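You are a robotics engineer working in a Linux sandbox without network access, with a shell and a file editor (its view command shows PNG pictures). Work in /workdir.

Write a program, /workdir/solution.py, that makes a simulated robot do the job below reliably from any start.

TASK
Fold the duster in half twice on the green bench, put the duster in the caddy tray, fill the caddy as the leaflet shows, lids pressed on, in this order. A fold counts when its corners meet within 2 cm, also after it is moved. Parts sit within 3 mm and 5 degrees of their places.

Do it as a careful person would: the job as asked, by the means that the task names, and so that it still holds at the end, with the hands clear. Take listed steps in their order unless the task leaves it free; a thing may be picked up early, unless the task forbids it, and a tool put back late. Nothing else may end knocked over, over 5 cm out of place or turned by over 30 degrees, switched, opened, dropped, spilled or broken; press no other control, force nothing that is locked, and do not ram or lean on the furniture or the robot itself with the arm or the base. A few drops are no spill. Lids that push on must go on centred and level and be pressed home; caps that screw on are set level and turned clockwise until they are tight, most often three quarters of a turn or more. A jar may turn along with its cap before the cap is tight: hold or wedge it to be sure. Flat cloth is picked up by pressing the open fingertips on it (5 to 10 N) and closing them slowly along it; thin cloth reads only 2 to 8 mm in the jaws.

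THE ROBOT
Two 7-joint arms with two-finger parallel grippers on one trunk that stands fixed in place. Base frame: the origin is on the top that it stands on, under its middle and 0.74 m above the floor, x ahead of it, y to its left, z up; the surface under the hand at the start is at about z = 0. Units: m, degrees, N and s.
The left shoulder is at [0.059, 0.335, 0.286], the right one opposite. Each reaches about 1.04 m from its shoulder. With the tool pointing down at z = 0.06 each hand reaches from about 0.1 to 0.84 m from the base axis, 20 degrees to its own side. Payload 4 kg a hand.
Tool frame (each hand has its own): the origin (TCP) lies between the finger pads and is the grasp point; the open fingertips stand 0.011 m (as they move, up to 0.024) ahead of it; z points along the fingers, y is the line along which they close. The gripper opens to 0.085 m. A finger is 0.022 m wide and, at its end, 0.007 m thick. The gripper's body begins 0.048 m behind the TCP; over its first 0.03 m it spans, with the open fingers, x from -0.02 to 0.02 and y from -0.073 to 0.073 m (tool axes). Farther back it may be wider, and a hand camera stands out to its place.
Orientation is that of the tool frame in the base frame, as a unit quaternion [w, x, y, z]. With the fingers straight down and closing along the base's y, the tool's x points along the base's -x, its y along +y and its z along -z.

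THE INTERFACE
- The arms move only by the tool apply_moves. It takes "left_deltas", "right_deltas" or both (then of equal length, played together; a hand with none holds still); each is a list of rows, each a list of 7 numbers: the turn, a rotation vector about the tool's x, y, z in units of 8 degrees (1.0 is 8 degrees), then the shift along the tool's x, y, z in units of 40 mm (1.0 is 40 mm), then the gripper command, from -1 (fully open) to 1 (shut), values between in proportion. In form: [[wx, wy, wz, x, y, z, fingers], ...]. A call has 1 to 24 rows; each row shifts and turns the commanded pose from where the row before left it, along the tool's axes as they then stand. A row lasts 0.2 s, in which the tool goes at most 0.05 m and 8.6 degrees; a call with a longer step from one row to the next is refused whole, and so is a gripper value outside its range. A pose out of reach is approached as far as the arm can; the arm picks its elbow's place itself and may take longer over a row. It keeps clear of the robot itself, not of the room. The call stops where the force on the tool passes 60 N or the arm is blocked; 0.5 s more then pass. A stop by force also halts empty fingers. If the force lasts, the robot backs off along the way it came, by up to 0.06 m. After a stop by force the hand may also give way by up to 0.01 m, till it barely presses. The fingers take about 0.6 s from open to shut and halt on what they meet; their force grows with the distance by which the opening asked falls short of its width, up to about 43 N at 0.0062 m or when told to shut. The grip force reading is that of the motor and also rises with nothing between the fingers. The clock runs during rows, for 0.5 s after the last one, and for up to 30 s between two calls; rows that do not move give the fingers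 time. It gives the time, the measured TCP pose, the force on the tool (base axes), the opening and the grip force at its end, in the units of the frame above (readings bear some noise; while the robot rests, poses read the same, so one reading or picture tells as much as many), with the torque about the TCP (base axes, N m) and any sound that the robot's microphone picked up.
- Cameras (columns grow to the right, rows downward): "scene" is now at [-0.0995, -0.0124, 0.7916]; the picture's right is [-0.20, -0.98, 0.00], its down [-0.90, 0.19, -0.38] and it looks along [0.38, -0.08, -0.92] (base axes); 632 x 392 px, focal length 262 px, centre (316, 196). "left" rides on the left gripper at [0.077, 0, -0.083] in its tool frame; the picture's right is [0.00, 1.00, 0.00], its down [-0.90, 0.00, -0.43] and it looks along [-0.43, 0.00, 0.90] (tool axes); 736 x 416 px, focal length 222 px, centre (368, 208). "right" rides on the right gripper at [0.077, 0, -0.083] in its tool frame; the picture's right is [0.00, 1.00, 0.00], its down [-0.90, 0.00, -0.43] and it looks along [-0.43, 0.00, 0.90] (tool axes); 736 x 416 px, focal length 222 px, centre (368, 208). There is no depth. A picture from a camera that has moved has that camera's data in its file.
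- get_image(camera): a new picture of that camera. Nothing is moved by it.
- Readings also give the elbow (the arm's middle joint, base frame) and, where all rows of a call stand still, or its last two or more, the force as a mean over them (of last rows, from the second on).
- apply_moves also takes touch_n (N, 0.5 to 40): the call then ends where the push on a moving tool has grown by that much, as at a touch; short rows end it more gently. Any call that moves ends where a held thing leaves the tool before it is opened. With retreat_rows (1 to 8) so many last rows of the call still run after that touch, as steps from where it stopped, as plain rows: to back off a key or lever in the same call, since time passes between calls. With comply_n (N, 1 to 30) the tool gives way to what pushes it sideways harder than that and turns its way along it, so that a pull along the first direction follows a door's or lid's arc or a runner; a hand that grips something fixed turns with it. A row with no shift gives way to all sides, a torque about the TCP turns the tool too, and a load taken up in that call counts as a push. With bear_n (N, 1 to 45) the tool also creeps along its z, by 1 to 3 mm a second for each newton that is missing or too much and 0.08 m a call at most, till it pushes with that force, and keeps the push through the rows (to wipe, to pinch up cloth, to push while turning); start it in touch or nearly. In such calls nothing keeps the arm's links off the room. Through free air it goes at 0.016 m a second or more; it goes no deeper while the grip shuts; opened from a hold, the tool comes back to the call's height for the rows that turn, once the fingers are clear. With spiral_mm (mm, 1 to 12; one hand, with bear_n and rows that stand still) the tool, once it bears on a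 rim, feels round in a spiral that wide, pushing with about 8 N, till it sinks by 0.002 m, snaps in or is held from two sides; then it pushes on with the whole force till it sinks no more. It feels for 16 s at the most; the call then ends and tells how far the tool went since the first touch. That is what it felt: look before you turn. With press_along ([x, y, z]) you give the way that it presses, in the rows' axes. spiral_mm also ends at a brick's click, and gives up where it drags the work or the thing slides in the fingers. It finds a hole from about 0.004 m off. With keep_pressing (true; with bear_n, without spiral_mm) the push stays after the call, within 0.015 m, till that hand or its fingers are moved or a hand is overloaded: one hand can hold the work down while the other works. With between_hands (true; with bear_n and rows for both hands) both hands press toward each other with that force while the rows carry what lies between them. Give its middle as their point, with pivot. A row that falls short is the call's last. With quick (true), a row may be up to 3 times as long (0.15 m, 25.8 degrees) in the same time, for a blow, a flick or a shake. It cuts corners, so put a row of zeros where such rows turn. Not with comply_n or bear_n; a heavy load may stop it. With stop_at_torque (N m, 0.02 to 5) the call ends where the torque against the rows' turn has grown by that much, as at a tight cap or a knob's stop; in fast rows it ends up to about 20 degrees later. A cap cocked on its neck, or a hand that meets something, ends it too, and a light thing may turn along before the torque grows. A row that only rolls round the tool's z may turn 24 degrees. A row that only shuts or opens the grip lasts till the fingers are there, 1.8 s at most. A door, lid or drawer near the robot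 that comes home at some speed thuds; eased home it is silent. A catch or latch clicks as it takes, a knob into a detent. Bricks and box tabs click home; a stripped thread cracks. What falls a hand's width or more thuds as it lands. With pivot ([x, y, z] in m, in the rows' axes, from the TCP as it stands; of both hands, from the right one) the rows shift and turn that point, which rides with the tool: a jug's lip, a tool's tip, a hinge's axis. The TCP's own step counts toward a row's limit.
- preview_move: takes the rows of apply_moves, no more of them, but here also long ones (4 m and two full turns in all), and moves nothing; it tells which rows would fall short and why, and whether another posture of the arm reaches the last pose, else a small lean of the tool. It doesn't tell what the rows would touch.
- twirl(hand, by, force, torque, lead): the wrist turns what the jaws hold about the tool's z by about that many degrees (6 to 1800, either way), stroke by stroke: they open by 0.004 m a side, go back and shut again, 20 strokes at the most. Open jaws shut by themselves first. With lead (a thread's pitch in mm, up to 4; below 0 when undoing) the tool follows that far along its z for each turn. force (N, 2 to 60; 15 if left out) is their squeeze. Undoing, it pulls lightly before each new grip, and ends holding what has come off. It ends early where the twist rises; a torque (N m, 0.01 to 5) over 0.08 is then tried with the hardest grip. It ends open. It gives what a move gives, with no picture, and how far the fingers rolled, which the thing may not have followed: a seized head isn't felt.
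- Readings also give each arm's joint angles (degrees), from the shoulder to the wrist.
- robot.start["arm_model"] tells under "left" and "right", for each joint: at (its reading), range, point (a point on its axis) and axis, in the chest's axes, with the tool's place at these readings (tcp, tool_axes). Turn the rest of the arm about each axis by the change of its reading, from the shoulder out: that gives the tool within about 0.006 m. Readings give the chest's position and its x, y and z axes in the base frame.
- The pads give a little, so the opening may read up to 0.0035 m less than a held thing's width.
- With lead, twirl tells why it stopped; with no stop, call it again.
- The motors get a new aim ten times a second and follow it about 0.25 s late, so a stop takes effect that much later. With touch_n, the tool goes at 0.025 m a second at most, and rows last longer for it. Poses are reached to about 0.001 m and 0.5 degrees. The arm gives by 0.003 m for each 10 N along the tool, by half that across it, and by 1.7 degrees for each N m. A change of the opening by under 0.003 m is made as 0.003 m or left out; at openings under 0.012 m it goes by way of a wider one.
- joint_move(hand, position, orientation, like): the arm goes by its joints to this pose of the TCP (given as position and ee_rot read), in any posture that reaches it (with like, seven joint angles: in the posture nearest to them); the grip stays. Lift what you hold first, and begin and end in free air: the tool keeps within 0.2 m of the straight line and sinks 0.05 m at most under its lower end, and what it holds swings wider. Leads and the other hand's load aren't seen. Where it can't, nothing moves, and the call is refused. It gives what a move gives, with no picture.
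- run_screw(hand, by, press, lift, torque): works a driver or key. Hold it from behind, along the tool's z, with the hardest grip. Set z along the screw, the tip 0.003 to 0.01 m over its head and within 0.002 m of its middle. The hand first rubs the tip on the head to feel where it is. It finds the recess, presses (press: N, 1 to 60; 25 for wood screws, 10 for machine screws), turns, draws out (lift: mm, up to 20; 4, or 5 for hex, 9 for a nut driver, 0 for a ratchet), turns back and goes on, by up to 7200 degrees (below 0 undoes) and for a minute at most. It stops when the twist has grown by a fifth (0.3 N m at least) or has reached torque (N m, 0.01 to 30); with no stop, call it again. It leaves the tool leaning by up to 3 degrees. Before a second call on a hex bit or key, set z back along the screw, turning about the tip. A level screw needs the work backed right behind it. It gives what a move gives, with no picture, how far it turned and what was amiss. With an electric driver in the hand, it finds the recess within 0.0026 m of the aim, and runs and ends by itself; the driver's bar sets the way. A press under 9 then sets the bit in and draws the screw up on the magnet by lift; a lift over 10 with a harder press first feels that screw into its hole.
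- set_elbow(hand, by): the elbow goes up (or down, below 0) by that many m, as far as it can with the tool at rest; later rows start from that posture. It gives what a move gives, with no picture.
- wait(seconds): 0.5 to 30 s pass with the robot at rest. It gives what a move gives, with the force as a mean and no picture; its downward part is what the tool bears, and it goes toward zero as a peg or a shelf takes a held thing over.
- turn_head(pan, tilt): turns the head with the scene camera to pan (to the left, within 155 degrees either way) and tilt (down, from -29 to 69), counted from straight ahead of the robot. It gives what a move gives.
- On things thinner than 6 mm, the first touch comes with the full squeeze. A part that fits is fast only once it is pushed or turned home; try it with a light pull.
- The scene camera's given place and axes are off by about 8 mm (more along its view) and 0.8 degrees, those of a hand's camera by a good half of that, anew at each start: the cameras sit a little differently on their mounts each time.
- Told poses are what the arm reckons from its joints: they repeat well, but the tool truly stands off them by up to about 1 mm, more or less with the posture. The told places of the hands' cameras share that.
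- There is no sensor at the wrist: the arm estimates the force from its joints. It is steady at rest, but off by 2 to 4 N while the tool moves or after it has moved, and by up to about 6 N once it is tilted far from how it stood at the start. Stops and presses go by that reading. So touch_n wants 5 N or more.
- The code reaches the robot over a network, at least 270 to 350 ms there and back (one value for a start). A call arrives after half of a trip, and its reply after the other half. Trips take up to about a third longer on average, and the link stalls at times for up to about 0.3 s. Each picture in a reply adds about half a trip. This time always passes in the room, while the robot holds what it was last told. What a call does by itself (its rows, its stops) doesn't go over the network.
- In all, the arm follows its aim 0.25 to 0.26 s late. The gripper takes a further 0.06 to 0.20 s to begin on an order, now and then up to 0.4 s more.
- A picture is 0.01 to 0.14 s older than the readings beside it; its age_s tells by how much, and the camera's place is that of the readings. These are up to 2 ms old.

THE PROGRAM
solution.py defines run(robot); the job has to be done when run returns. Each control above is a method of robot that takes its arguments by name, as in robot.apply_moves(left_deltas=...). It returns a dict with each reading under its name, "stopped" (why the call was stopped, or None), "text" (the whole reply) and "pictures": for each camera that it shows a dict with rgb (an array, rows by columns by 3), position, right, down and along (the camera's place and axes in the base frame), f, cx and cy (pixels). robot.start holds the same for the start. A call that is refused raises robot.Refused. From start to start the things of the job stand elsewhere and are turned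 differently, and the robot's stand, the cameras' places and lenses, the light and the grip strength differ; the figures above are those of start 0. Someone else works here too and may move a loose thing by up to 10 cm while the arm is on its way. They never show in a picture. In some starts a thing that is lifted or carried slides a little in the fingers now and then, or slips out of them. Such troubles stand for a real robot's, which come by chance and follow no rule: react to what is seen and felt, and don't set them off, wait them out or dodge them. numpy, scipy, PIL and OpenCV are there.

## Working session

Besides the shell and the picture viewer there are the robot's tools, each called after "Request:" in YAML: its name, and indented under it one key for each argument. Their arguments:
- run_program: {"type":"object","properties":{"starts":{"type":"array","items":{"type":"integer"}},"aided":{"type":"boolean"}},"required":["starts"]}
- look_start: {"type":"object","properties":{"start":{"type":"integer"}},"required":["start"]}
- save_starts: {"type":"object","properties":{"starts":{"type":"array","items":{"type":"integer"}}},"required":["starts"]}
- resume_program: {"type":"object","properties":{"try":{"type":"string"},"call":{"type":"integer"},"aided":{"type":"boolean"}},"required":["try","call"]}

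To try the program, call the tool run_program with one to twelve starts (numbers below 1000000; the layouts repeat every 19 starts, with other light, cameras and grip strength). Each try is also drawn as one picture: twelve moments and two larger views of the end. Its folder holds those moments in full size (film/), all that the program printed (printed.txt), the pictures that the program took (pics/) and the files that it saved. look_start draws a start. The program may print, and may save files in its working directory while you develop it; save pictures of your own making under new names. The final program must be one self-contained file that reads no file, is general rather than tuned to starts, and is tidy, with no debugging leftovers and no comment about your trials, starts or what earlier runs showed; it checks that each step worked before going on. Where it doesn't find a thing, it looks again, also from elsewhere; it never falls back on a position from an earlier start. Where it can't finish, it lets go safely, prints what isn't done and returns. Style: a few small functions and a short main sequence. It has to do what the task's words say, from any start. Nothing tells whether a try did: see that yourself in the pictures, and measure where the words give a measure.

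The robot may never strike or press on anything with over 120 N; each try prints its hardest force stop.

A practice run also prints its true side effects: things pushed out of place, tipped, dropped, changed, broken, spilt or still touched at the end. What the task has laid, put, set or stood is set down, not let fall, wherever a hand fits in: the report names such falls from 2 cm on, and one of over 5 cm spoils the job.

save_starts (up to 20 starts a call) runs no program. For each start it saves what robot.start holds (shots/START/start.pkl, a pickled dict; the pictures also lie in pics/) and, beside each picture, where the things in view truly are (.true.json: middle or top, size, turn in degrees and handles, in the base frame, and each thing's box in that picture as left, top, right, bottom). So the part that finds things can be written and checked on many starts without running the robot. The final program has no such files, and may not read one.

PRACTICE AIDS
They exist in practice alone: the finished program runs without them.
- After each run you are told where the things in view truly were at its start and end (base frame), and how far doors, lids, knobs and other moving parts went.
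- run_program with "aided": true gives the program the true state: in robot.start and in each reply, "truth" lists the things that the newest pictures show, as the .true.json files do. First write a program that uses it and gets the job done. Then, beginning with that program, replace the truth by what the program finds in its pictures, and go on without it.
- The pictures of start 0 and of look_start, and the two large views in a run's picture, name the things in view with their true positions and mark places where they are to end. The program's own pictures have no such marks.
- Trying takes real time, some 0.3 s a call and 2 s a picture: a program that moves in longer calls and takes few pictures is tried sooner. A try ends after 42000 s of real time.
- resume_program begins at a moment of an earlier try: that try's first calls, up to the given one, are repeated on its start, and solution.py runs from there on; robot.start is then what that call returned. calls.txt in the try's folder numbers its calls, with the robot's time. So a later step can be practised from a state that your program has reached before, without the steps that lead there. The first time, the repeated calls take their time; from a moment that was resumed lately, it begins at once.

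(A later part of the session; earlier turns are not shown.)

Request:
run_program:
  starts: [0,1,2,3,4,5,6,7,8,9,10,11]
  aided: true

```text
start 0: the program ran to its end; ended at 361 s after 158 calls; force stops 0; side effects: none; picture: runs/025_start0/film.png
truly, at the start (base frame, m): duster middle [0.365, 0.42, 0.017], its own corners [[0.29, 0.347, 0.012], [0.268, 0.432, 0.014], [0.429, 0.43, 0.001], [0.409, 0.327, 0.001]], 25% lying open; green bench top [0.375, -0.085, 0.0], turned 90.0 degrees; caddy tray top [0.415, -0.028, 0.018], turned 90.0 degrees; small oil bottle middle [0.147, -0.386, 0.015], turned -90.0 degrees; small cleaner bottle middle [0.269, -0.431, 0.015], turned 180.0 degrees; small cream bottle middle [0.278, -0.203, 0.053], turned 119.0 degrees; polish tin middle [0.195, 0.052, 0.022], turned -177.0 degrees; polish tin middle [0.272, -0.048, 0.026], turned 83.0 degrees; shine brush middle [0.187, -0.301, 0.023], turned 127.0 degrees; polish knob middle [0.357, -0.447, 0.014], turned -37.0 degrees; polish lid middle [0.466, -0.357, 0.017], turned 21.0 degrees; polish lid middle [0.201, -0.122, 0.016], turned -10.0 degrees; care caddy middle [0.415, -0.107, 0.026], turned -90.0 degrees; caddy board middle [0.365, -0.155, 0.006], turned -90.0 degrees; caddy leaflet middle [0.664, -0.065, 0.133], turned -93.0 degrees
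truly, at the end (base frame, m): duster middle [0.4, -0.012, 0.026], its own corners [[0.49, -0.052, 0.019], [0.492, -0.013, 0.03], [0.47, -0.075, 0.019], [0.435, -0.089, 0.023]], 27% lying open; green bench top [0.375, -0.085, 0.0], turned 90.0 degrees; caddy tray top [0.415, -0.028, 0.018], turned 90.0 degrees; small oil bottle middle [0.147, -0.386, 0.015], turned -90.0 degrees; small cleaner bottle middle [0.269, -0.431, 0.015], turned 180.0 degrees; small cream bottle middle [0.278, -0.203, 0.053], turned 119.0 degrees; polish tin middle [0.195, 0.052, 0.022], turned -177.0 degrees; polish tin middle [0.272, -0.048, 0.026], turned 83.0 degrees; shine brush middle [0.187, -0.301, 0.023], turned 127.0 degrees; polish knob middle [0.357, -0.447, 0.014], turned -37.0 degrees; polish lid middle [0.466, -0.357, 0.017], turned 21.0 degrees; polish lid middle [0.201, -0.122, 0.016], turned -10.0 degrees; care caddy middle [0.415, -0.107, 0.026], turned -90.0 degrees; caddy board middle [0.365, -0.155, 0.006], turned -90.0 degrees; caddy leaflet middle [0.664, -0.065, 0.133], turned -93.0 degrees
truly, parts that move: brown mailer right inner wall turns from 90 (shut) to 0 (open) degrees: 0 at the start, 0 to 0 on the way, 0 at the end; brown mailer right wall top turns from 90 (shut) to 0 (open) degrees: 0 at the start, 0 to 0 on the way, 0 at the end; brown mailer right outer wall turns from 90 (shut) to 0 (open) degrees: -0 at the start, -0 to -0 on the way, -0 at the end; brown mailer right lid wing turns from 90 (shut) to 0 (open) degrees: 0 at the start, 0 to 0 on the way, 0 at the end

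start 1: the program ran to its end; ended at 349 s after 153 calls; force stops 0; side effects: none; picture: runs/025_start1/film.png
truly, at the start (base frame, m): duster middle [0.391, 0.361, 0.022], its own corners [[0.322, 0.299, 0.005], [0.308, 0.387, 0.001], [0.439, 0.337, 0.025], [0.438, 0.268, 0.001]], 20% lying open; green bench top [0.325, -0.135, 0.0], turned 90.0 degrees; caddy tray top [0.365, -0.078, 0.018], turned 90.0 degrees; small oil bottle middle [0.414, -0.489, 0.015], turned 2.0 degrees; small cleaner bottle middle [0.264, -0.383, 0.053], turned -104.0 degrees; small cream bottle middle [0.31, -0.395, 0.053], turned -90.0 degrees; polish tin middle [0.184, 0.043, 0.021], turned -31.0 degrees; polish tin middle [0.175, -0.051, 0.026], turned -46.0 degrees; shine brush middle [0.185, -0.407, 0.028], turned -102.0 degrees; polish knob middle [0.26, -0.432, 0.035], turned 76.0 degrees; polish lid middle [0.192, -0.315, 0.017], turned -172.0 degrees; polish lid middle [0.178, -0.169, 0.017], turned -65.0 degrees; caddy leaflet middle [0.593, -0.259, 0.133], turned -90.0 degrees; care caddy middle [0.365, -0.157, 0.026], turned -90.0 degrees; caddy board middle [0.315, -0.205, 0.006], turned -90.0 degrees
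truly, at the end (base frame, m): duster middle [0.36, -0.067, 0.025], its own corners [[0.425, -0.075, 0.019], [0.455, -0.073, 0.028], [0.429, -0.128, 0.022], [0.43, -0.144, 0.021]], 28% lying open; green bench top [0.325, -0.135, 0.0], turned 90.0 degrees; caddy tray top [0.365, -0.078, 0.018], turned 90.0 degrees; small oil bottle middle [0.414, -0.489, 0.015], turned 2.0 degrees; small cleaner bottle middle [0.264, -0.383, 0.053], turned -104.0 degrees; small cream bottle middle [0.31, -0.395, 0.053], turned -90.0 degrees; polish tin middle [0.184, 0.043, 0.021], turned -31.0 degrees; polish tin middle [0.175, -0.051, 0.026], turned -46.0 degrees; shine brush middle [0.185, -0.407, 0.028], turned -102.0 degrees; polish knob middle [0.26, -0.432, 0.035], turned 76.0 degrees; polish lid middle [0.192, -0.315, 0.017], turned -172.0 degrees; polish lid middle [0.178, -0.169, 0.017], turned -65.0 degrees; care caddy middle [0.365, -0.157, 0.026], turned -90.0 degrees; caddy board middle [0.315, -0.205, 0.006], turned -90.0 degrees; caddy leaflet middle [0.593, -0.259, 0.133], turned -90.0 degrees
truly, parts that move: brown mailer right inner wall turns from 90 (shut) to 0 (open) degrees: 0 at the start, 0 to 0 on the way, 0 at the end; brown mailer right lid wing turns from 90 (shut) to 0 (open) degrees: 0 at the start, 0 to 0 on the way, 0 at the end; brown mailer right outer wall turns from 90 (shut) to 0 (open) degrees: -0 at the start, -0 to -0 on the way, -0 at the end; brown mailer right wall top turns from 90 (shut) to 0 (open) degrees: 0 at the start, 0 to 0 on the way, 0 at the end; brown mailer right back ear turns from 90 (shut) to 0 (open) degrees: 0 at the start, 0 to 0 on the way, 0 at the end

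start 2: the program ran to its end; ended at 297 s after 128 calls; force stops 0; side effects: none; picture: runs/025_start2/film.png
truly, at the start (base frame, m): duster middle [0.385, 0.302, 0.017], its own corners [[0.294, 0.245, 0.001], [0.292, 0.323, 0.018], [0.478, 0.327, 0.001], [0.452, 0.223, 0.001]], 25% lying open; green bench top [0.375, -0.185, 0.0], turned 90.0 degrees; caddy tray top [0.415, -0.128, 0.018], turned 90.0 degrees; small oil bottle middle [0.335, -0.545, 0.015], turned -1.0 degrees; small cleaner bottle middle [0.305, -0.423, 0.053], turned 77.0 degrees; small cream bottle middle [0.383, -0.432, 0.053], turned -52.0 degrees; polish tin middle [0.213, -0.021, 0.026], turned -177.0 degrees; polish tin middle [0.192, -0.111, 0.021], turned 115.0 degrees; shine brush middle [0.234, -0.507, 0.023], turned 149.0 degrees; polish knob middle [0.413, -0.547, 0.014], turned -157.0 degrees; polish lid middle [0.26, -0.311, 0.017], turned -22.0 degrees; polish lid middle [0.225, -0.192, 0.017], turned -95.0 degrees; care caddy middle [0.415, -0.207, 0.026], turned -90.0 degrees; caddy board middle [0.365, -0.255, 0.006], turned -90.0 degrees; caddy leaflet middle [0.648, -0.245, 0.133], turned -89.0 degrees
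truly, at the end (base frame, m): duster middle [0.422, 0.164, 0.005], its own corners [[0.508, 0.124, 0.001], [0.511, 0.12, 0.003], [0.481, 0.068, 0.001], [0.478, 0.096, 0.002]], 29% lying open; green bench top [0.375, -0.185, 0.0], turned 90.0 degrees; caddy tray top [0.415, -0.128, 0.018], turned 90.0 degrees; small cleaner bottle middle [0.305, -0.423, 0.053], turned 77.0 degrees; small cream bottle middle [0.383, -0.432, 0.053], turned -52.0 degrees; polish tin middle [0.213, -0.021, 0.026], turned -177.0 degrees; polish tin middle [0.192, -0.111, 0.021], turned 115.0 degrees; shine brush middle [0.234, -0.507, 0.023], turned 149.0 degrees; polish knob middle [0.413, -0.547, 0.014], turned -157.0 degrees; polish lid middle [0.26, -0.311, 0.017], turned -22.0 degrees; polish lid middle [0.225, -0.192, 0.017], turned -95.0 degrees; care caddy middle [0.415, -0.207, 0.026], turned -90.0 degrees; caddy board middle [0.365, -0.255, 0.006], turned -90.0 degrees; caddy leaflet middle [0.648, -0.245, 0.133], turned -89.0 degrees
truly, parts that move: brown mailer right inner wall turns from 90 (shut) to 0 (open) degrees: 0 at the start, 0 to 0 on the way, 0 at the end; brown mailer right wall top turns from 90 (shut) to 0 (open) degrees: 0 at the start, 0 to 0 on the way, 0 at the end; brown mailer right front ear turns from 90 (shut) to 0 (open) degrees: -0 at the start, -0 to -0 on the way, -0 at the end; brown mailer right outer wall turns from 90 (shut) to 0 (open) degrees: -0 at the start, -0 to -0 on the way, -0 at the end; brown mailer right lid wing turns from 90 (shut) to 0 (open) degrees: 0 at the start, 0 to 0 on the way, 0 at the end; brown mailer lid turns from 90 (shut) to 0 (open) degrees: -0 at the start, -0 to -0 on the way, -0 at the end

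start 3: the program ran to its end; ended at 319 s after 138 calls; force stops 0; side effects: duster is still touched; picture: runs/025_start3/film.png
truly, at the start (base frame, m): duster middle [0.337, 0.361, 0.019], its own corners [[0.265, 0.293, 0.001], [0.25, 0.381, 0.011], [0.421, 0.375, 0.001], [0.403, 0.288, 0.001]], 23% lying open; green bench top [0.325, -0.135, 0.0], turned 90.0 degrees; caddy tray top [0.365, -0.078, 0.018], turned 90.0 degrees; small oil bottle middle [0.47, -0.489, 0.015], turned 2.0 degrees; small cleaner bottle middle [0.212, -0.481, 0.015], turned 0.0 degrees; small cream bottle middle [0.443, -0.368, 0.053], turned 72.0 degrees; polish tin middle [0.2, -0.01, 0.026], turned -90.0 degrees; polish tin middle [0.171, -0.096, 0.026], turned 12.0 degrees; shine brush middle [0.178, -0.351, 0.028], turned -77.0 degrees; polish knob middle [0.381, -0.396, 0.035], turned -117.0 degrees; polish lid middle [0.2, -0.267, 0.017], turned 90.0 degrees; polish lid middle [0.166, -0.17, 0.017], turned 173.0 degrees; care caddy middle [0.365, -0.157, 0.026], turned -90.0 degrees; caddy board middle [0.315, -0.205, 0.006], turned -90.0 degrees; caddy leaflet middle [0.616, -0.127, 0.133], turned -89.0 degrees
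truly, at the end (base frame, m): duster middle [0.385, 0.215, 0.005], its own corners [[0.432, 0.155, 0.001], [0.48, 0.161, 0.001], [0.468, 0.131, 0.001], [0.413, 0.144, 0.002]], 28% lying open
truly, parts that move: brown mailer right inner wall turns from 90 (shut) to 0 (open) degrees: 0 at the start, 0 to 0 on the way, 0 at the end; brown mailer right wall top turns from 90 (shut) to 0 (open) degrees: 0 at the start, 0 to 0 on the way, 0 at the end; brown mailer right outer wall turns from 90 (shut) to 0 (open) degrees: -0 at the start, -0 to -0 on the way, -0 at the end; brown mailer right lid wing turns from 90 (shut) to 0 (open) degrees: 0 at the start, 0 to 0 on the way, 0 at the end; brown mailer right back ear turns from 90 (shut) to 0 (open) degrees: 0 at the start, 0 to 0 on the way, 0 at the end

start 4: the program ran to its end; ended at 290 s after 135 calls; force stops 0; side effects: none; picture: runs/025_start4/film.png
truly, at the start (base frame, m): duster middle [0.388, 0.344, 0.018], its own corners [[0.303, 0.277, 0.014], [0.295, 0.354, 0.008], [0.446, 0.356, 0.001], [0.433, 0.251, 0.001]], 21% lying open; green bench top [0.375, -0.135, 0.0], turned 90.0 degrees; caddy tray top [0.415, -0.078, 0.018], turned 90.0 degrees; small oil bottle middle [0.364, -0.49, 0.015], turned 2.0 degrees; small cleaner bottle middle [0.482, -0.374, 0.053], turned 83.0 degrees; small cream bottle middle [0.434, -0.481, 0.015], turned -1.0 degrees; polish tin middle [0.222, 0.009, 0.026], turned -70.0 degrees; polish tin middle [0.329, -0.39, 0.026], turned -174.0 degrees; shine brush middle [0.206, -0.412, 0.028], turned 162.0 degrees; polish knob middle [0.495, -0.502, 0.014], turned 0.0 degrees; polish lid middle [0.21, -0.311, 0.017], turned 163.0 degrees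; polish lid middle [0.25, -0.181, 0.017], turned 90.0 degrees; caddy leaflet middle [0.661, -0.147, 0.133], turned -88.0 degrees; care caddy middle [0.415, -0.157, 0.026], turned -90.0 degrees; caddy board middle [0.365, -0.205, 0.006], turned -90.0 degrees
truly, at the end (base frame, m): duster middle [0.42, 0.206, 0.005], its own corners [[0.471, 0.287, 0.001], [0.466, 0.294, 0.002], [0.518, 0.244, 0.005], [0.516, 0.237, 0.001]], 29% lying open; green bench top [0.375, -0.135, 0.0], turned 90.0 degrees; caddy tray top [0.415, -0.078, 0.018], turned 90.0 degrees; small oil bottle middle [0.364, -0.49, 0.015], turned 2.0 degrees; small cleaner bottle middle [0.482, -0.374, 0.053], turned 83.0 degrees; small cream bottle middle [0.434, -0.481, 0.015], turned -1.0 degrees; polish tin middle [0.222, 0.009, 0.026], turned -70.0 degrees; polish tin middle [0.329, -0.39, 0.026], turned -174.0 degrees; shine brush middle [0.206, -0.412, 0.028], turned 162.0 degrees; polish knob middle [0.495, -0.502, 0.014], turned 0.0 degrees; polish lid middle [0.21, -0.311, 0.017], turned 163.0 degrees; polish lid middle [0.25, -0.181, 0.017], turned 90.0 degrees; care caddy middle [0.415, -0.157, 0.026], turned -90.0 degrees; caddy board middle [0.365, -0.205, 0.006], turned -90.0 degrees; caddy leaflet middle [0.661, -0.147, 0.133], turned -88.0 degrees
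truly, parts that move: brown mailer right lid wing turns from 90 (shut) to 0 (open) degrees: 0 at the start, 0 to 0 on the way, 0 at the end; brown mailer right inner wall turns from 90 (shut) to 0 (open) degrees: 0 at the start, 0 to 0 on the way, 0 at the end; brown mailer right wall top turns from 90 (shut) to 0 (open) degrees: 0 at the start, 0 to 0 on the way, 0 at the end

start 5: the program ran to its end; ended at 383 s after 155 calls; force stops 0; side effects: none; picture: runs/025_start5/film.png
truly, at the start (base frame, m): duster middle [0.403, 0.285, 0.016], its own corners [[0.307, 0.26, 0.001], [0.335, 0.347, 0.01], [0.473, 0.258, 0.001], [0.415, 0.185, 0.001]], 25% lying open; green bench top [0.375, -0.185, 0.0], turned 90.0 degrees; caddy tray top [0.415, -0.128, 0.018], turned 90.0 degrees; small oil bottle middle [0.269, -0.388, 0.053], turned 101.0 degrees; small cleaner bottle middle [0.571, -0.509, 0.015], turned -112.0 degrees; small cream bottle middle [0.47, -0.549, 0.015], turned -179.0 degrees; polish tin middle [0.208, -0.05, 0.026], turned -23.0 degrees; polish tin middle [0.192, -0.128, 0.021], turned -96.0 degrees; shine brush middle [0.194, -0.45, 0.025], turned 162.0 degrees; polish knob middle [0.315, -0.553, 0.014], turned -170.0 degrees; polish lid middle [0.228, -0.31, 0.017], turned 36.0 degrees; polish lid middle [0.25, -0.231, 0.017], turned 90.0 degrees; caddy leaflet middle [0.666, -0.244, 0.133], turned -91.0 degrees; care caddy middle [0.415, -0.207, 0.026], turned -90.0 degrees; caddy board middle [0.365, -0.255, 0.006], turned -90.0 degrees
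truly, at the end (base frame, m): duster middle [0.397, -0.132, 0.022], its own corners [[0.475, -0.203, 0.02], [0.473, -0.189, 0.024], [0.435, -0.222, 0.019], [0.46, -0.204, 0.019]], 29% lying open; green bench top [0.375, -0.185, 0.0], turned 90.0 degrees; caddy tray top [0.415, -0.128, 0.018], turned 90.0 degrees; small oil bottle middle [0.269, -0.388, 0.053], turned 101.0 degrees; small cleaner bottle middle [0.571, -0.509, 0.015], turned -112.0 degrees; small cream bottle middle [0.47, -0.549, 0.015], turned -179.0 degrees; polish tin middle [0.208, -0.05, 0.026], turned -23.0 degrees; polish tin middle [0.192, -0.128, 0.021], turned -96.0 degrees; shine brush middle [0.194, -0.45, 0.025], turned 162.0 degrees; polish knob middle [0.315, -0.553, 0.014], turned -170.0 degrees; polish lid middle [0.228, -0.31, 0.017], turned 36.0 degrees; polish lid middle [0.25, -0.231, 0.017], turned 90.0 degrees; care caddy middle [0.415, -0.207, 0.026], turned -90.0 degrees; caddy board middle [0.365, -0.255, 0.006], turned -90.0 degrees; caddy leaflet middle [0.666, -0.244, 0.133], turned -91.0 degrees
truly, parts that move: brown mailer right inner wall turns from 90 (shut) to 0 (open) degrees: 0 at the start, 0 to 0 on the way, 0 at the end; brown mailer right wall top turns from 90 (shut) to 0 (open) degrees: 0 at the start, 0 to 0 on the way, 0 at the end

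start 6: the program ran to its end; ended at 311 s after 130 calls; force stops 0; side effects: none; picture: runs/025_start6/film.png
truly, at the start (base frame, m): duster middle [0.351, 0.312, 0.018], its own corners [[0.27, 0.253, 0.003], [0.262, 0.338, 0.017], [0.457, 0.339, 0.001], [0.426, 0.237, 0.001]], 25% lying open; green bench top [0.375, -0.185, 0.0], turned 90.0 degrees; caddy tray top [0.415, -0.128, 0.018], turned 90.0 degrees; small cleaner bottle middle [0.213, -0.439, 0.053], turned -131.0 degrees; small cream bottle middle [0.378, -0.417, 0.053], turned -77.0 degrees; polish tin middle [0.216, -0.031, 0.026], turned -171.0 degrees; polish tin middle [0.275, -0.105, 0.026], turned -167.0 degrees; shine brush middle [0.443, -0.52, 0.014], turned 6.0 degrees; polish knob middle [0.312, -0.48, 0.035], turned 154.0 degrees; polish lid middle [0.24, -0.338, 0.017], turned 67.0 degrees; polish lid middle [0.2, -0.24, 0.015], turned 103.0 degrees; caddy board middle [0.365, -0.255, 0.006], turned -90.0 degrees; care caddy middle [0.415, -0.207, 0.026], turned -90.0 degrees; caddy leaflet middle [0.652, -0.183, 0.133], turned -89.0 degrees
truly, at the end (base frame, m): duster middle [0.423, 0.168, 0.007], its own corners [[0.522, 0.15, 0.001], [0.519, 0.144, 0.002], [0.484, 0.084, 0.001], [0.469, 0.081, 0.001]], 28% lying open; green bench top [0.375, -0.185, 0.0], turned 90.0 degrees; caddy tray top [0.415, -0.128, 0.018], turned 90.0 degrees; small oil bottle middle [0.218, -0.531, 0.015], turned 0.0 degrees; small cleaner bottle middle [0.213, -0.439, 0.053], turned -131.0 degrees; small cream bottle middle [0.378, -0.417, 0.053], turned -77.0 degrees; polish tin middle [0.216, -0.031, 0.026], turned -171.0 degrees; polish tin middle [0.275, -0.105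, 0.026], turned -167.0 degrees; shine brush middle [0.443, -0.52, 0.014], turned 6.0 degrees; polish knob middle [0.312, -0.48, 0.035], turned 154.0 degrees; polish lid middle [0.24, -0.338, 0.017], turned 67.0 degrees; polish lid middle [0.2, -0.24, 0.015], turned 103.0 degrees; care caddy middle [0.415, -0.207, 0.026], turned -90.0 degrees; caddy board middle [0.365, -0.255, 0.006], turned -90.0 degrees; caddy leaflet middle [0.652, -0.183, 0.133], turned -89.0 degrees
truly, parts that move: brown mailer right inner wall turns from 90 (shut) to 0 (open) degrees: 0 at the start, 0 to 0 on the way, 0 at the end; brown mailer right wall top turns from 90 (shut) to 0 (open) degrees: 0 at the start, 0 to 0 on the way, 0 at the end; brown mailer right outer wall turns from 90 (shut) to 0 (open) degrees: -0 at the start, -0 to -0 on the way, -0 at the end; brown mailer right back ear turns from 90 (shut) to 0 (open) degrees: 0 at the start, 0 to 0 on the way, 0 at the end; brown mailer right lid wing turns from 90 (shut) to 0 (open) degrees: 0 at the start, 0 to 0 on the way, 0 at the end

start 7: the program ran to its end; ended at 393 s after 161 calls; force stops 0; side effects: none; picture: runs/025_start7/film.png
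truly, at the start (base frame, m): duster middle [0.412, 0.358, 0.016], its own corners [[0.336, 0.304, 0.001], [0.322, 0.392, 0.011], [0.485, 0.348, 0.001], [0.445, 0.264, 0.001]], 25% lying open; green bench top [0.375, -0.085, 0.0], turned 90.0 degrees; caddy tray top [0.415, -0.028, 0.018], turned 90.0 degrees; small oil bottle middle [0.386, -0.407, 0.041], turned -50.0 degrees; small cleaner bottle middle [0.522, -0.345, 0.053], turned -94.0 degrees; small cream bottle middle [0.328, -0.431, 0.015], turned 0.0 degrees; polish tin middle [0.231, 0.093, 0.021], turned -31.0 degrees; polish tin middle [0.213, -0.015, 0.026], turned -40.0 degrees; shine brush middle [0.209, -0.311, 0.028], turned 47.0 degrees; polish knob middle [0.218, -0.386, 0.035], turned -31.0 degrees; polish lid middle [0.25, -0.217, 0.017], turned 90.0 degrees; polish lid middle [0.25, -0.131, 0.017], turned 90.0 degrees; care caddy middle [0.415, -0.107, 0.026], turned -90.0 degrees; caddy board middle [0.365, -0.155, 0.006], turned -90.0 degrees; caddy leaflet middle [0.648, -0.082, 0.133], turned -92.0 degrees
truly, at the end (base frame, m): duster middle [0.397, 0.013, 0.029], its own corners [[0.43, 0.083, 0.028], [0.468, 0.096, 0.055], [0.461, -0.074, 0.02], [0.455, -0.084, 0.019]], 29% lying open; green bench top [0.375, -0.085, 0.0], turned 90.0 degrees; caddy tray top [0.415, -0.028, 0.018], turned 90.0 degrees; small oil bottle middle [0.386, -0.407, 0.041], turned -50.0 degrees; small cleaner bottle middle [0.522, -0.345, 0.053], turned -94.0 degrees; small cream bottle middle [0.328, -0.431, 0.015], turned 0.0 degrees; polish tin middle [0.231, 0.093, 0.021], turned -31.0 degrees; polish tin middle [0.213, -0.015, 0.026], turned -40.0 degrees; shine brush middle [0.209, -0.311,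 0.028], turned 47.0 degrees; polish knob middle [0.218, -0.386, 0.035], turned -31.0 degrees; polish lid middle [0.25, -0.217, 0.017], turned 90.0 degrees; polish lid middle [0.25, -0.131, 0.017], turned 90.0 degrees; care caddy middle [0.415, -0.107, 0.026], turned -90.0 degrees; caddy board middle [0.365, -0.155, 0.006], turned -90.0 degrees; caddy leaflet middle [0.648, -0.082, 0.133], turned -92.0 degrees
truly, parts that move: brown mailer right inner wall turns from 90 (shut) to 0 (open) degrees: 0 at the start, 0 to 0 on the way, 0 at the end; brown mailer right wall top turns from 90 (shut) to 0 (open) degrees: 0 at the start, 0 to 0 on the way, 0 at the end; brown mailer right lid wing turns from 90 (shut) to 0 (open) degrees: 0 at the start, 0 to 0 on the way, 0 at the end; brown mailer right back ear turns from 90 (shut) to 0 (open) degrees: 0 at the start, 0 to 0 on the way, 0 at the end

start 8: the program ran to its end; ended at 263 s after 122 calls; force stops 0; side effects: none; picture: runs/025_start8/film.png
truly, at the start (base frame, m): duster middle [0.329, 0.331, 0.017], its own corners [[0.239, 0.271, 0.006], [0.24, 0.351, 0.009], [0.41, 0.35, 0.001], [0.349, 0.234, 0.001]], 25% lying open; green bench top [0.375, -0.185, 0.0], turned 90.0 degrees; caddy tray top [0.415, -0.128, 0.018], turned 90.0 degrees; small oil bottle middle [0.452, -0.418, 0.053], turned -179.0 degrees; small cleaner bottle middle [0.504, -0.44, 0.053], turned -78.0 degrees; small cream bottle middle [0.315, -0.532, 0.015], turned -176.0 degrees; polish tin middle [0.256, -0.041, 0.026], turned -117.0 degrees; polish tin middle [0.25, -0.145, 0.026], turned -90.0 degrees; shine brush middle [0.165, -0.433, 0.014], turned 77.0 degrees; polish knob middle [0.373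, -0.43, 0.035], turned 89.0 degrees; polish lid middle [0.221, -0.317, 0.017], turned -162.0 degrees; polish lid middle [0.214, -0.237, 0.017], turned 175.0 degrees; care caddy middle [0.415, -0.207, 0.026], turned -90.0 degrees; caddy board middle [0.365, -0.255, 0.006], turned -90.0 degrees; caddy leaflet middle [0.675, -0.188, 0.133], turned -90.0 degrees
truly, at the end (base frame, m): duster middle [0.436, 0.197, 0.006], its own corners [[0.532, 0.291, 0.001], [0.548, 0.237, 0.001], [0.493, 0.089, 0.001], [0.482, 0.089, 0.001]], 38% lying open; green bench top [0.375, -0.185, 0.0], turned 90.0 degrees; caddy tray top [0.415, -0.128, 0.018], turned 90.0 degrees; small oil bottle middle [0.452, -0.418, 0.053], turned -179.0 degrees; small cleaner bottle middle [0.504, -0.44, 0.053], turned -78.0 degrees; small cream bottle middle [0.315, -0.532, 0.015], turned -176.0 degrees; polish tin middle [0.256, -0.041, 0.026], turned -117.0 degrees; polish tin middle [0.25, -0.145, 0.026], turned -90.0 degrees; shine brush middle [0.165, -0.433, 0.014], turned 77.0 degrees; polish knob middle [0.373, -0.43, 0.035], turned 89.0 degrees; polish lid middle [0.221, -0.317, 0.017], turned -162.0 degrees; polish lid middle [0.214, -0.237, 0.017], turned 175.0 degrees; care caddy middle [0.415, -0.207, 0.026], turned -90.0 degrees; caddy board middle [0.365, -0.255, 0.006], turned -90.0 degrees; caddy leaflet middle [0.675, -0.188, 0.133], turned -90.0 degrees
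truly, parts that move: brown mailer right inner wall turns from 90 (shut) to 0 (open) degrees: 0 at the start, 0 to 0 on the way, 0 at the end; brown mailer right wall top turns from 90 (shut) to 0 (open) degrees: 0 at the start, 0 to 0 on the way, 0 at the end; brown mailer right lid wing turns from 90 (shut) to 0 (open) degrees: 0 at the start, 0 to 0 on the way, 0 at the end

start 9: the program ran to its end; ended at 380 s after 155 calls; force stops 0; side effects: none; picture: runs/025_start9/film.png
truly, at the start (base frame, m): duster middle [0.386, 0.369, 0.02], its own corners [[0.314, 0.285, 0.023], [0.292, 0.362, 0.003], [0.452, 0.376, 0.001], [0.446, 0.29, 0.001]], 22% lying open; green bench top [0.325, -0.135, 0.0], turned 90.0 degrees; caddy tray top [0.365, -0.078, 0.018], turned 90.0 degrees; small oil bottle middle [0.375, -0.395, 0.053], turned -90.0 degrees; small cleaner bottle middle [0.304, -0.398, 0.053], turned 67.0 degrees; small cream bottle middle [0.253, -0.502, 0.015], turned 0.0 degrees; polish tin middle [0.163, 0.011, 0.026], turned -155.0 degrees; polish tin middle [0.192, -0.105, 0.026], turned 150.0 degrees; shine brush middle [0.139, -0.432, 0.024], turned -153.0 degrees; polish knob middle [0.451, -0.387, 0.035], turned 124.0 degrees; polish lid middle [0.2, -0.267, 0.017], turned 90.0 degrees; polish lid middle [0.2, -0.181, 0.017], turned 90.0 degrees; care caddy middle [0.365, -0.157, 0.026], turned -90.0 degrees; caddy board middle [0.315, -0.205, 0.006], turned -90.0 degrees; caddy leaflet middle [0.613, -0.191, 0.133], turned -88.0 degrees
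truly, at the end (base frame, m): duster middle [0.333, -0.06, 0.026], its own corners [[0.425, -0.089, 0.019], [0.425, -0.096, 0.019], [0.406, -0.135, 0.021], [0.394, -0.127, 0.02]], 25% lying open; green bench top [0.325, -0.135, 0.0], turned 90.0 degrees; caddy tray top [0.365, -0.078, 0.018], turned 90.0 degrees; small oil bottle middle [0.375, -0.395, 0.053], turned -90.0 degrees; small cleaner bottle middle [0.304, -0.398, 0.053], turned 67.0 degrees; small cream bottle middle [0.253, -0.502, 0.015], turned 0.0 degrees; polish tin middle [0.163, 0.011, 0.026], turned -155.0 degrees; polish tin middle [0.192, -0.105, 0.026], turned 150.0 degrees; shine brush middle [0.139, -0.432, 0.024], turned -153.0 degrees; polish knob middle [0.451, -0.387, 0.035], turned 124.0 degrees; polish lid middle [0.2, -0.267, 0.017], turned 90.0 degrees; polish lid middle [0.2, -0.181, 0.017], turned 90.0 degrees; care caddy middle [0.365, -0.157, 0.026], turned -90.0 degrees; caddy board middle [0.315, -0.205, 0.006], turned -90.0 degrees; caddy leaflet middle [0.613, -0.191, 0.133], turned -88.0 degrees
truly, parts that move: brown mailer right inner wall turns from 90 (shut) to 0 (open) degrees: 0 at the start, 0 to 0 on the way, 0 at the end; brown mailer right wall top turns from 90 (shut) to 0 (open) degrees: 0 at the start, 0 to 0 on the way, 0 at the end; brown mailer right outer wall turns from 90 (shut) to 0 (open) degrees: -0 at the start, -0 to -0 on the way, -0 at the end; brown mailer right back ear turns from 90 (shut) to 0 (open) degrees: 0 at the start, 0 to 0 on the way, 0 at the end; brown mailer right lid wing turns from 90 (shut) to 0 (open) degrees: 0 at the start, 0 to 0 on the way, 0 at the end

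start 10: the program ran to its end; ended at 362 s after 159 calls; force stops 0; side effects: none; picture: runs/025_start10/film.png
truly, at the start (base frame, m): duster middle [0.441, 0.405, 0.019], its own corners [[0.345, 0.358, 0.005], [0.352, 0.431, 0.021], [0.513, 0.407, 0.001], [0.47, 0.313, 0.001]], 22% lying open; green bench top [0.375, -0.085, 0.0], turned 90.0 degrees; caddy tray top [0.415, -0.028, 0.018], turned 90.0 degrees; small oil bottle middle [0.475, -0.448, 0.015], turned -1.0 degrees; small cleaner bottle middle [0.471, -0.32, 0.053], turned -169.0 degrees; small cream bottle middle [0.401, -0.351, 0.053], turned 106.0 degrees; polish tin middle [0.228, 0.046, 0.026], turned 33.0 degrees; polish tin middle [0.195, -0.053, 0.022], turned -79.0 degrees; shine brush middle [0.222, -0.296, 0.028], turned 14.0 degrees; polish knob middle [0.265, -0.365, 0.035], turned 45.0 degrees; polish lid middle [0.199, -0.215, 0.015], turned -52.0 degrees; polish lid middle [0.208, -0.129, 0.017], turned -83.0 degrees; caddy leaflet middle [0.66, -0.137, 0.133], turned -85.0 degrees; care caddy middle [0.415, -0.107, 0.026], turned -90.0 degrees; caddy board middle [0.365, -0.155, 0.006], turned -90.0 degrees; leather coin purse middle [0.405, 0.596, 0.008], turned -4.0 degrees
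truly, at the end (base frame, m): duster middle [0.396, -0.007, 0.028], its own corners [[0.471, -0.016, 0.019], [0.501, -0.013, 0.025], [0.478, -0.072, 0.025], [0.404, -0.074, 0.02]], 27% lying open; green bench top [0.375, -0.085, 0.0], turned 90.0 degrees; caddy tray top [0.415, -0.028, 0.018], turned 90.0 degrees; small oil bottle middle [0.475, -0.448, 0.015], turned -1.0 degrees; small cleaner bottle middle [0.471, -0.32, 0.053], turned -169.0 degrees; small cream bottle middle [0.401, -0.351, 0.053], turned 106.0 degrees; polish tin middle [0.228, 0.046, 0.026], turned 33.0 degrees; polish tin middle [0.194, -0.053, 0.022], turned -79.0 degrees; shine brush middle [0.222, -0.296, 0.028], turned 14.0 degrees; polish knob middle [0.265, -0.365, 0.035], turned 45.0 degrees; polish lid middle [0.198, -0.215, 0.015], turned -52.0 degrees; polish lid middle [0.208, -0.129, 0.017], turned -83.0 degrees; care caddy middle [0.415, -0.107, 0.026], turned -90.0 degrees; caddy board middle [0.365, -0.155, 0.006], turned -90.0 degrees; caddy leaflet middle [0.66, -0.137, 0.133], turned -85.0 degrees
truly, parts that move: brown mailer right inner wall turns from 90 (shut) to 0 (open) degrees: 0 at the start, 0 to 0 on the way, 0 at the end; brown mailer right wall top turns from 90 (shut) to 0 (open) degrees: 0 at the start, 0 to 0 on the way, 0 at the end; brown mailer right outer wall turns from 90 (shut) to 0 (open) degrees: -0 at the start, -0 to -0 on the way, -0 at the end; brown mailer right back ear turns from 90 (shut) to 0 (open) degrees: 0 at the start, 0 to 0 on the way, 0 at the end

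start 11: the program ran to its end; ended at 394 s after 160 calls; force stops 0; side effects: none; picture: runs/025_start11/film.png
truly, at the start (base frame, m): duster middle [0.379, 0.326, 0.018], its own corners [[0.305, 0.291, 0.001], [0.297, 0.373, 0.004], [0.428, 0.318, 0.001], [0.387, 0.228, 0.001]], 25% lying open; green bench top [0.325, -0.135, 0.0], turned 90.0 degrees; caddy tray top [0.365, -0.078, 0.018], turned 90.0 degrees; small oil bottle middle [0.445, -0.493, 0.015], turned -1.0 degrees; small cleaner bottle middle [0.375, -0.374, 0.053], turned 85.0 degrees; small cream bottle middle [0.338, -0.421, 0.053], turned -10.0 degrees; polish tin middle [0.2, -0.01, 0.026], turned -90.0 degrees; polish tin middle [0.2, -0.095, 0.026], turned -90.0 degrees; shine brush middle [0.157, -0.412, 0.028], turned 84.0 degrees; polish knob middle [0.271, -0.419, 0.035], turned 89.0 degrees; polish lid middle [0.188, -0.288, 0.017], turned -101.0 degrees; polish lid middle [0.171, -0.174, 0.017], turned 169.0 degrees; caddy leaflet middle [0.609, -0.125, 0.133], turned -85.0 degrees; care caddy middle [0.365, -0.157, 0.026], turned -90.0 degrees; caddy board middle [0.315, -0.205, 0.006], turned -90.0 degrees
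truly, at the end (base frame, m): duster middle [0.337, -0.076, 0.023], its own corners [[0.41, -0.147, 0.021], [0.409, -0.133, 0.023], [0.402, -0.145, 0.023], [0.406, -0.147, 0.019]], 24% lying open; green bench top [0.325, -0.135, 0.0], turned 90.0 degrees; caddy tray top [0.365, -0.078, 0.018], turned 90.0 degrees; small oil bottle middle [0.445, -0.493, 0.015], turned -1.0 degrees; small cleaner bottle middle [0.375, -0.374, 0.053], turned 85.0 degrees; small cream bottle middle [0.338, -0.421, 0.053], turned -10.0 degrees; polish tin middle [0.2, -0.01, 0.026], turned -90.0 degrees; polish tin middle [0.2, -0.095, 0.026], turned -90.0 degrees; shine brush middle [0.157, -0.412, 0.028], turned 84.0 degrees; polish knob middle [0.271, -0.419, 0.035], turned 89.0 degrees; polish lid middle [0.188, -0.288, 0.017], turned -101.0 degrees; polish lid middle [0.171, -0.174, 0.017], turned 169.0 degrees; care caddy middle [0.365, -0.157, 0.026], turned -90.0 degrees; caddy board middle [0.315, -0.205, 0.006], turned -90.0 degrees; caddy leaflet middle [0.609, -0.125, 0.133], turned -85.0 degrees
truly, parts that move: brown mailer right inner wall turns from 90 (shut) to 0 (open) degrees: 0 at the start, 0 to 0 on the way, 0 at the end; brown mailer right outer wall turns from 90 (shut) to 0 (open) degrees: -0 at the start, -0 to -0 on the way, -0 at the end; brown mailer right wall top turns from 90 (shut) to 0 (open) degrees: 0 at the start, 0 to 0 on the way, 0 at the end; brown mailer right front ear turns from 90 (shut) to 0 (open) degrees: -0 at the start, -0 to -0 on the way, -0 at the end; brown mailer right lid wing turns from 90 (shut) to 0 (open) degrees: 0 at the start, 0 to 0 on the way, 0 at the end; brown mailer right back ear turns from 90 (shut) to 0 (open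) degrees: 0 at the start, 0 to 0 on the way, 0 at the end
```

```bash
cd /workdir && sed -i 's/hung|laid|/hung|laid|smoothed|/; s/pinched \[0-9\]+ \\\[\\\[|/pinched [0-9. ]+ \\[\\[|/' dev/f2.sh && cat dev/f2.sh | tail -1 | cut -c1-250; N=9 dev/f2.sh 025 0 1 2 3 4 5 6 7 8 9 10 11 | cut -c1-170
```

```text
for s in "$@"; do dev/lg.sh $r $s 200 | awk '/^[0-9]+ \{/{print} /L 2 /{on=1} on' | grep -E "^[0-9]+ \{|VIEW|TROUBLE|END|CRASH|pinched [0-9. ]+ \[\[|hung|laid|smoothed|call|regrip|no room" | sed -E "s/VIEW ([0-9]+) t [0-9]+ (L [A-Za-z0-9]+).* (w [0-9
0 {force: 8,open: 0.045,hover: 45,stroke: shut,z: 5}
V99 L 2 w 3 hem 7 GAP [11,13] z[1,1,1,1]
 pinched 19 45 110 [[-133,-108,1],[123,-113,1],[128,-120,2],[-118,-122,1]]
 hung 19 35 113 [[-23,-117,22],[15,-114,22],[13,-123,29],[-26,-125,35]]
 laid 115 [[117,-117,1],[134,-115,1],[131,-121,1],[93,-130,4]]
V125 L 4 w 4 hem 9 GAP 46 [[-18,3,1],[1,6,1],[0,0,1],[-42,-9,4]]
 pinched 45 26 136 [[109,-110,1],[125,-106,1],[125,-109,2],[86,-123,4]]
 hung 32 26 140 [[-27,-71,39],[-28,-41,19],[4,-99,48],[-7,-105,64]]
 laid 142 [[117,-68,19],[143,-22,25],[133,-88,19],[81,-105,23]]
1 {force: 8,open: 0.045,hover: 45,stroke: open,z: 3}
V94 L 2 w 2 hem 5 GAP [6,7] z[1,1,2,3]
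 pinched 41 72 105 [[-140,-98,1],[121,-126,1],[121,-131,2],[-139,-104,3]]
 hung 41 32 108 [[-8,-103,17],[12,-103,15],[11,-121,26],[-9,-120,28]]
 laid 110 [[132,-114,1],[136,-115,2],[132,-123,5],[114,-126,1]]
V120 L 4 w 1 hem 9 GAP 25 [[-1,9,1],[4,8,2],[0,0,5],[-18,-3,1]]
 pinched 64 55 131 [[132,-114,1],[135,-115,2],[128,-125,4],[114,-125,1]]
 hung 55 23 135 [[-36,-55,22],[-33,-57,28],[-1,-124,52],[-10,-114,48]]
 laid 137 [[121,-44,19],[150,-47,22],[132,-116,21],[127,-117,20]]
2 {force: 5,open: 0.045,hover: 3,stroke: shut,z: 5}
V100 L 2 w 5 hem 6 GAP [21,11] z[1,1,1,3]
 pinched 51 19 111 [[-137,-101,1],[128,-113,1],[114,-139,1],[-128,-117,1]]
 hung 51 19 114 [[-11,-88,13],[9,-80,12],[3,-134,43],[-21,-113,32]]
 laid 116 [[144,-86,1],[147,-89,3],[113,-144,1],[114,-114,1]]
V126 L None w 27 hem 21 GAP 62 [[27,56,1],[30,52,3],[0,0,1],[-3,28,2]]
3 {force: 8,open: 0.055,hover: 3,stroke: open,z: 3}
V99 L 2 w 2 hem 7 GAP [11,14] z[1,1,1,1]
 pinched 61 68 110 [[-115,-104,1],[117,-110,1],[113,-125,1],[-111,-112,1]]
 hung 4 32 113 [[-7,-94,39],[9,-74,25],[-1,-104,35],[-23,-104,42]]
 laid 115 [[85,-103,1],[130,-95,1],[117,-126,1],[67,-115,2]]
V125 L 4 w 5 hem 13 GAP 68 [[-36,22,1],[11,30,1],[0,0,1],[-54,10,2]]
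 pinched 21 0.0 136 [[101,-102,1],[149,-96,1],[137,-126,1],[82,-113,2]]
TROUBLE the fingers closed on nothing
4 {force: 8,open: 0.035,hover: 45,stroke: shut,z: 3}
V107 L 2 w 2 hem 9 GAP [6,6] z[3,2,1,1]
 pinched 19 53 118 [[-134,28,3],[126,25,3],[139,20,1],[-135,22,1]]
 hung 19 53 121 [[-7,23,26],[23,9,28],[17,-42,1],[-12,-34,1]]
 laid 123 [[111,24,1],[127,23,1],[159,-21,4],[156,-27,1]]
VIEW 133 t 286 L None [418,366] open 0.29 GAP 76 [[-47,43,1],[-52,50,2],[0,0,5],[-2,-7,1]]
5 {force: 5,open: 0.045,hover: 45,stroke: open,z: 5}
V96 L 2 w 2 hem 5 GAP [12,8] z[1,1,1,3]
 pinched 6 71 107 [[-136,-105,1],[133,-107,1],[131,-119,1],[-121,-117,4]]
 hung 32 32 110 [[-2,-112,26],[11,-100,23],[2,-119,34],[-32,-117,41]]
 laid 112 [[124,-116,1],[129,-109,2],[118,-135,1],[101,-124,1]]
V122 L 4 w 2 hem 10 GAP 33 [[3,17,1],[9,24,2],[0,0,1],[-20,8,1]]
 pinched 6 84 133 [[125,-119,1],[131,-112,2],[120,-133,1],[102,-127,1]]
 hung 6 69 137 [[5,-128,55],[18,-115,52],[9,-139,70],[-16,-125,62]]
 laid 139 [[131,-124,20],[134,-112,23],[121,-136,19],[116,-126,19]]
6 {force: 8,open: 0.045,hover: 3,stroke: shut,z: 3}
V102 L 2 w 2 hem 6 GAP [7,6] z[1,1,2,4]
 pinched 35 21 113 [[-140,-113,1],[130,-114,1],[132,-120,2],[-129,-120,4]]
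 hung 35 21 116 [[-11,-65,1],[5,-70,2],[4,-114,27],[-18,-114,29]]
 laid 118 [[160,-61,1],[158,-67,2],[123,-126,1],[108,-130,1]]
V128 L None w 26 hem 28 3-133 2h3 0h4 0-96 1-200
7 {force: 8,open: 0.055,hover: 45,stroke: shut,z: 5}
V102 L 2 w 6 hem 6 GAP [13,22] z[1,1,1,3]
 pinched 44 44 113 [[-144,-76,1],[110,-114,1],[94,-137,1],[-128,-101,3]]
 hung 32 44 116 [[-9,-92,19],[5,-74,25],[4,-111,36],[-23,-107,42]]
 laid 118 [[126,-101,1],[128,-91,3],[119,-119,1],[89,-128,1]]
V128 L 4 w 7 hem 10 GAP 54 [[6,18,1],[7,28,3],[0,0,1],[-34,-7,1]]
 pinched 23 23 139 [[138,-96,1],[135,-82,3],[125,-109,1],[99,-121,1]]
 hung 23 23 143 [[-66,70,37],[-33,67,30],[14,-102,59],[-13,-102,62]]
 laid 145 [[98,72,29],[147,85,42],[131,-99,19],[116,-101,19]]
8 {force: 8,open: 0.035,hover: 3,stroke: open,z: 5}
V94 L 2 w 2 hem 6 GAP [4,6] z[1,1,2,4]
 pinched 36 39 105 [[-135,-115,1],[141,-109,1],[134,-114,2],[-130,-120,4]]
 hung 27 24 108 [[-41,72,1],[26,37,1],[-6,-115,27],[-14,-111,25]]
 laid 110 [[156,84,1],[188,30,1],[134,-119,1],[123,-119,1]]
V120 L None w 27 hem 33 3-139 2h1 1h1 0h2
9 {force: 8,open: 0.045,hover: 3,stroke: open,z: 5}
V96 L 2 w 2 hem 8 GAP [11,14] z[1,1,4,1]
 pinched 32 72 107 [[-141,-96,1],[120,-117,1],[124,-126,4],[-134,-109,1]]
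 hung 29 35 110 [[-4,-91,17],[12,-91,19],[12,-110,24],[-3,-106,21]]
 laid 112 [[132,-102,1],[134,-102,3],[131,-121,2],[117,-113,1]]
V122 L 4 w 1 hem 7 GAP 21 [[0,19,1],[2,18,3],[0,0,2],[-16,7,1]]
 pinched 45 19 133 [[139,-94,1],[141,-92,3],[131,-114,2],[125,-107,2]]
 hung 4 19 137 [[-34,-67,27],[-29,-67,31],[7,-119,48],[-17,-99,45]]
 laid 139 [[117,-65,19],[137,-58,19],[130,-122,21],[107,-101,19]]
10 {force: 5,open: 0.045,hover: 45,stroke: shut,z: 3}
V100 L 2 w 4 hem 8 GAP [13,26] z[1,1,11,2]
 pinched 23 44 111 [[-142,-88,1],[118,-120,1],[118,-127,11],[-131,-115,2]]
 hung 23 32 114 [[-11,-100,25],[6,-91,26],[11,-106,33],[-23,-120,44]]
 laid 116 [[124,-101,1],[133,-100,2],[130,-115,12],[89,-121,1]]
V126 L 4 w 3 hem 8 GAP 52 [[-7,13,1],[2,15,2],[0,0,12],[-45,-8,1]]
 pinched 64 16 137 [[131,-97,1],[135,-101,3],[128,-118,7],[93,-120,1]]
 hung 36 12 141 [[-36,-26,19],[-22,-30,19],[22,-96,38],[-8,-98,70]]
 laid 143 [[110,-40,19],[146,-29,22],[145,-92,25],[60,-91,19]]
11 {force: 8,open: 0.045,hover: 3,stroke: shut,z: 5}
V101 L 2 w 3 hem 6 GAP [11,19] z[1,1,1,1]
 pinched 23 43 112 [[-139,-91,1],[119,-117,1],[123,-126,2],[-132,-110,1]]
 hung 2 39 115 [[-9,-102,22],[10,-92,25],[3,-103,29],[-10,-111,27]]
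 laid 117 [[134,-108,1],[135,-101,3],[136,-114,1],[119,-116,2]]
V127 L 4 w 2 hem 7 GAP 22 [[-2,6,1],[-1,13,3],[0,0,1],[-17,-2,2]]
 pinched 2 59 138 [[138,-105,1],[137,-100,4],[136,-113,1],[122,-113,2]]
 hung 2 31 142 [[-1,-109,42],[10,-94,45],[5,-104,47],[-3,-108,45]]
 laid 144 [[134,-114,21],[134,-100,22],[135,-111,22],[129,-114,19]]
```

```bash
cd /workdir && ls dev | tr '\n' ' '; echo; ls runs | sed 's/_start.*//' | uniq -c | tr '\n' ' '; echo; cat dev/t_views.py; cat dev/t_grip.py; ls runs/025_start0/pics | tail -42 | grep png | tr '\n' ' '; cat runs/025_start0/pics/$(ls runs/025_start0/pics | grep json | tail -3 | head -1) | head -c 600
```

```text
base0.py build.sh cloth_notes.py crops.py devlib.py dups.py ed.py exp1.py exp10.py exp11.py exp2.py exp3.py exp4.py exp5.py exp6.py exp7.py exp8.py exp9.py exp_base.py f2.sh g.py kin0.py lg.sh m.py mont.py off.py old_85_flip.py old_85_v2.py rec.py t_any.py t_cal.py t_close.py t_col.py t_drag.py t_dry.py t_exp10.py t_exp2.py t_exp3.py t_exp5.py t_f1.py t_flat.py t_grip.py t_layout.py t_parts.py t_pinch.py t_plan.py t_rims.py t_shape.py t_top.py t_track.py t_views.py truth_tab.py why.py 
      1 002       1 003       1 004       4 005       1 006       1 007       3 008       3 009       4 010       1 011       6 012      10 013       2 014      12 015       8 016       1 017       1 018       1 019      12 020      12 021      12 022      12 023      12 024      12 025 
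# montage of all overviews of runs: t_views.py run starts...
import sys; sys.path.insert(0,'/workdir/dev')
from t_top import *
import re
out=[]
for s in sys.argv[2].split(','):
    run=f'runs/{sys.argv[1]}_start{s}'; r=Rec(ns,run)
    calls_=[int(m) for m in re.findall(r'VIEW (\d+)',open(run+'/log.txt').read())]
    if len(sys.argv)>3: calls_=calls_[slice(*[int(x) if x else None for x in sys.argv[3].split(':')])]
    for n in calls_:
        I=[i for i,x in enumerate(r.shots) if x['cam']=='left' and x['call']<=n][-2:]
        P=[r.pic(i) for i in I]; d=[t for t in r.shots[I[-1]]['truth'] if t['name']=='duster']
        if not d: continue
        d=d[0]; V=TopView(P,d['centre']); out.append(show(V,P[1:],d['own_corners'],text=f'{s}/{n}'))
cv2.imwrite('v/a.png',grid(out[:20],int(sys.argv[4]) if len(sys.argv)>4 else 5))
# t_grip.py run starts k : hand-camera crops at the k-th pinch (pinched left/right, hung left)
import sys; sys.path.insert(0,'/workdir/dev')
from t_top import *
import re
out=[]
for s in sys.argv[2].split(','):
    s,k=s.split(':'); run=f'runs/{sys.argv[1]}_start{s}'; r=Rec(ns,run); txt=open(run+'/log.txt').read()
    n=[int(m) for m in re.findall(r'pinched (\d+) \[\(',txt)][int(k)]
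    for x in [x for x in r.shots if x['call']>n][:3]:
        im=cv2.imread(x['file'])[90:400,368-155:368+155]; im=cv2.resize(im,None,fx=1.15,fy=1.15,interpolation=cv2.INTER_CUBIC)
        cv2.putText(im,f"{s}/{x['call']} {x['cam']}",(3,14),0,.5,(255,255,255),1); out.append(im)
cv2.imwrite('v/a.png',grid(out,6))
109_right.png 118_left.png 122_left.png 125_left.png 132_left.png 138_left.png 139_right.png 141_left.png 143_left.png 144_right.png 153_left.png 155_left.png 162_left.png 167_left.png 168_right.png 172_left.png 174_left.png 182_left.png 188_left.png 190_left.png 192_scene.png {"position": [0.4403, 0.0504, 0.3499], "right": [0.3353, -0.9421, -0.0006], "down": [-0.9263, -0.3297, 0.182], "along": [-0.1716, -0.0605, -0.9833], "f": 221.8, "cx": 368.0, "cy": 208.0, "age_s": 0.015}
```

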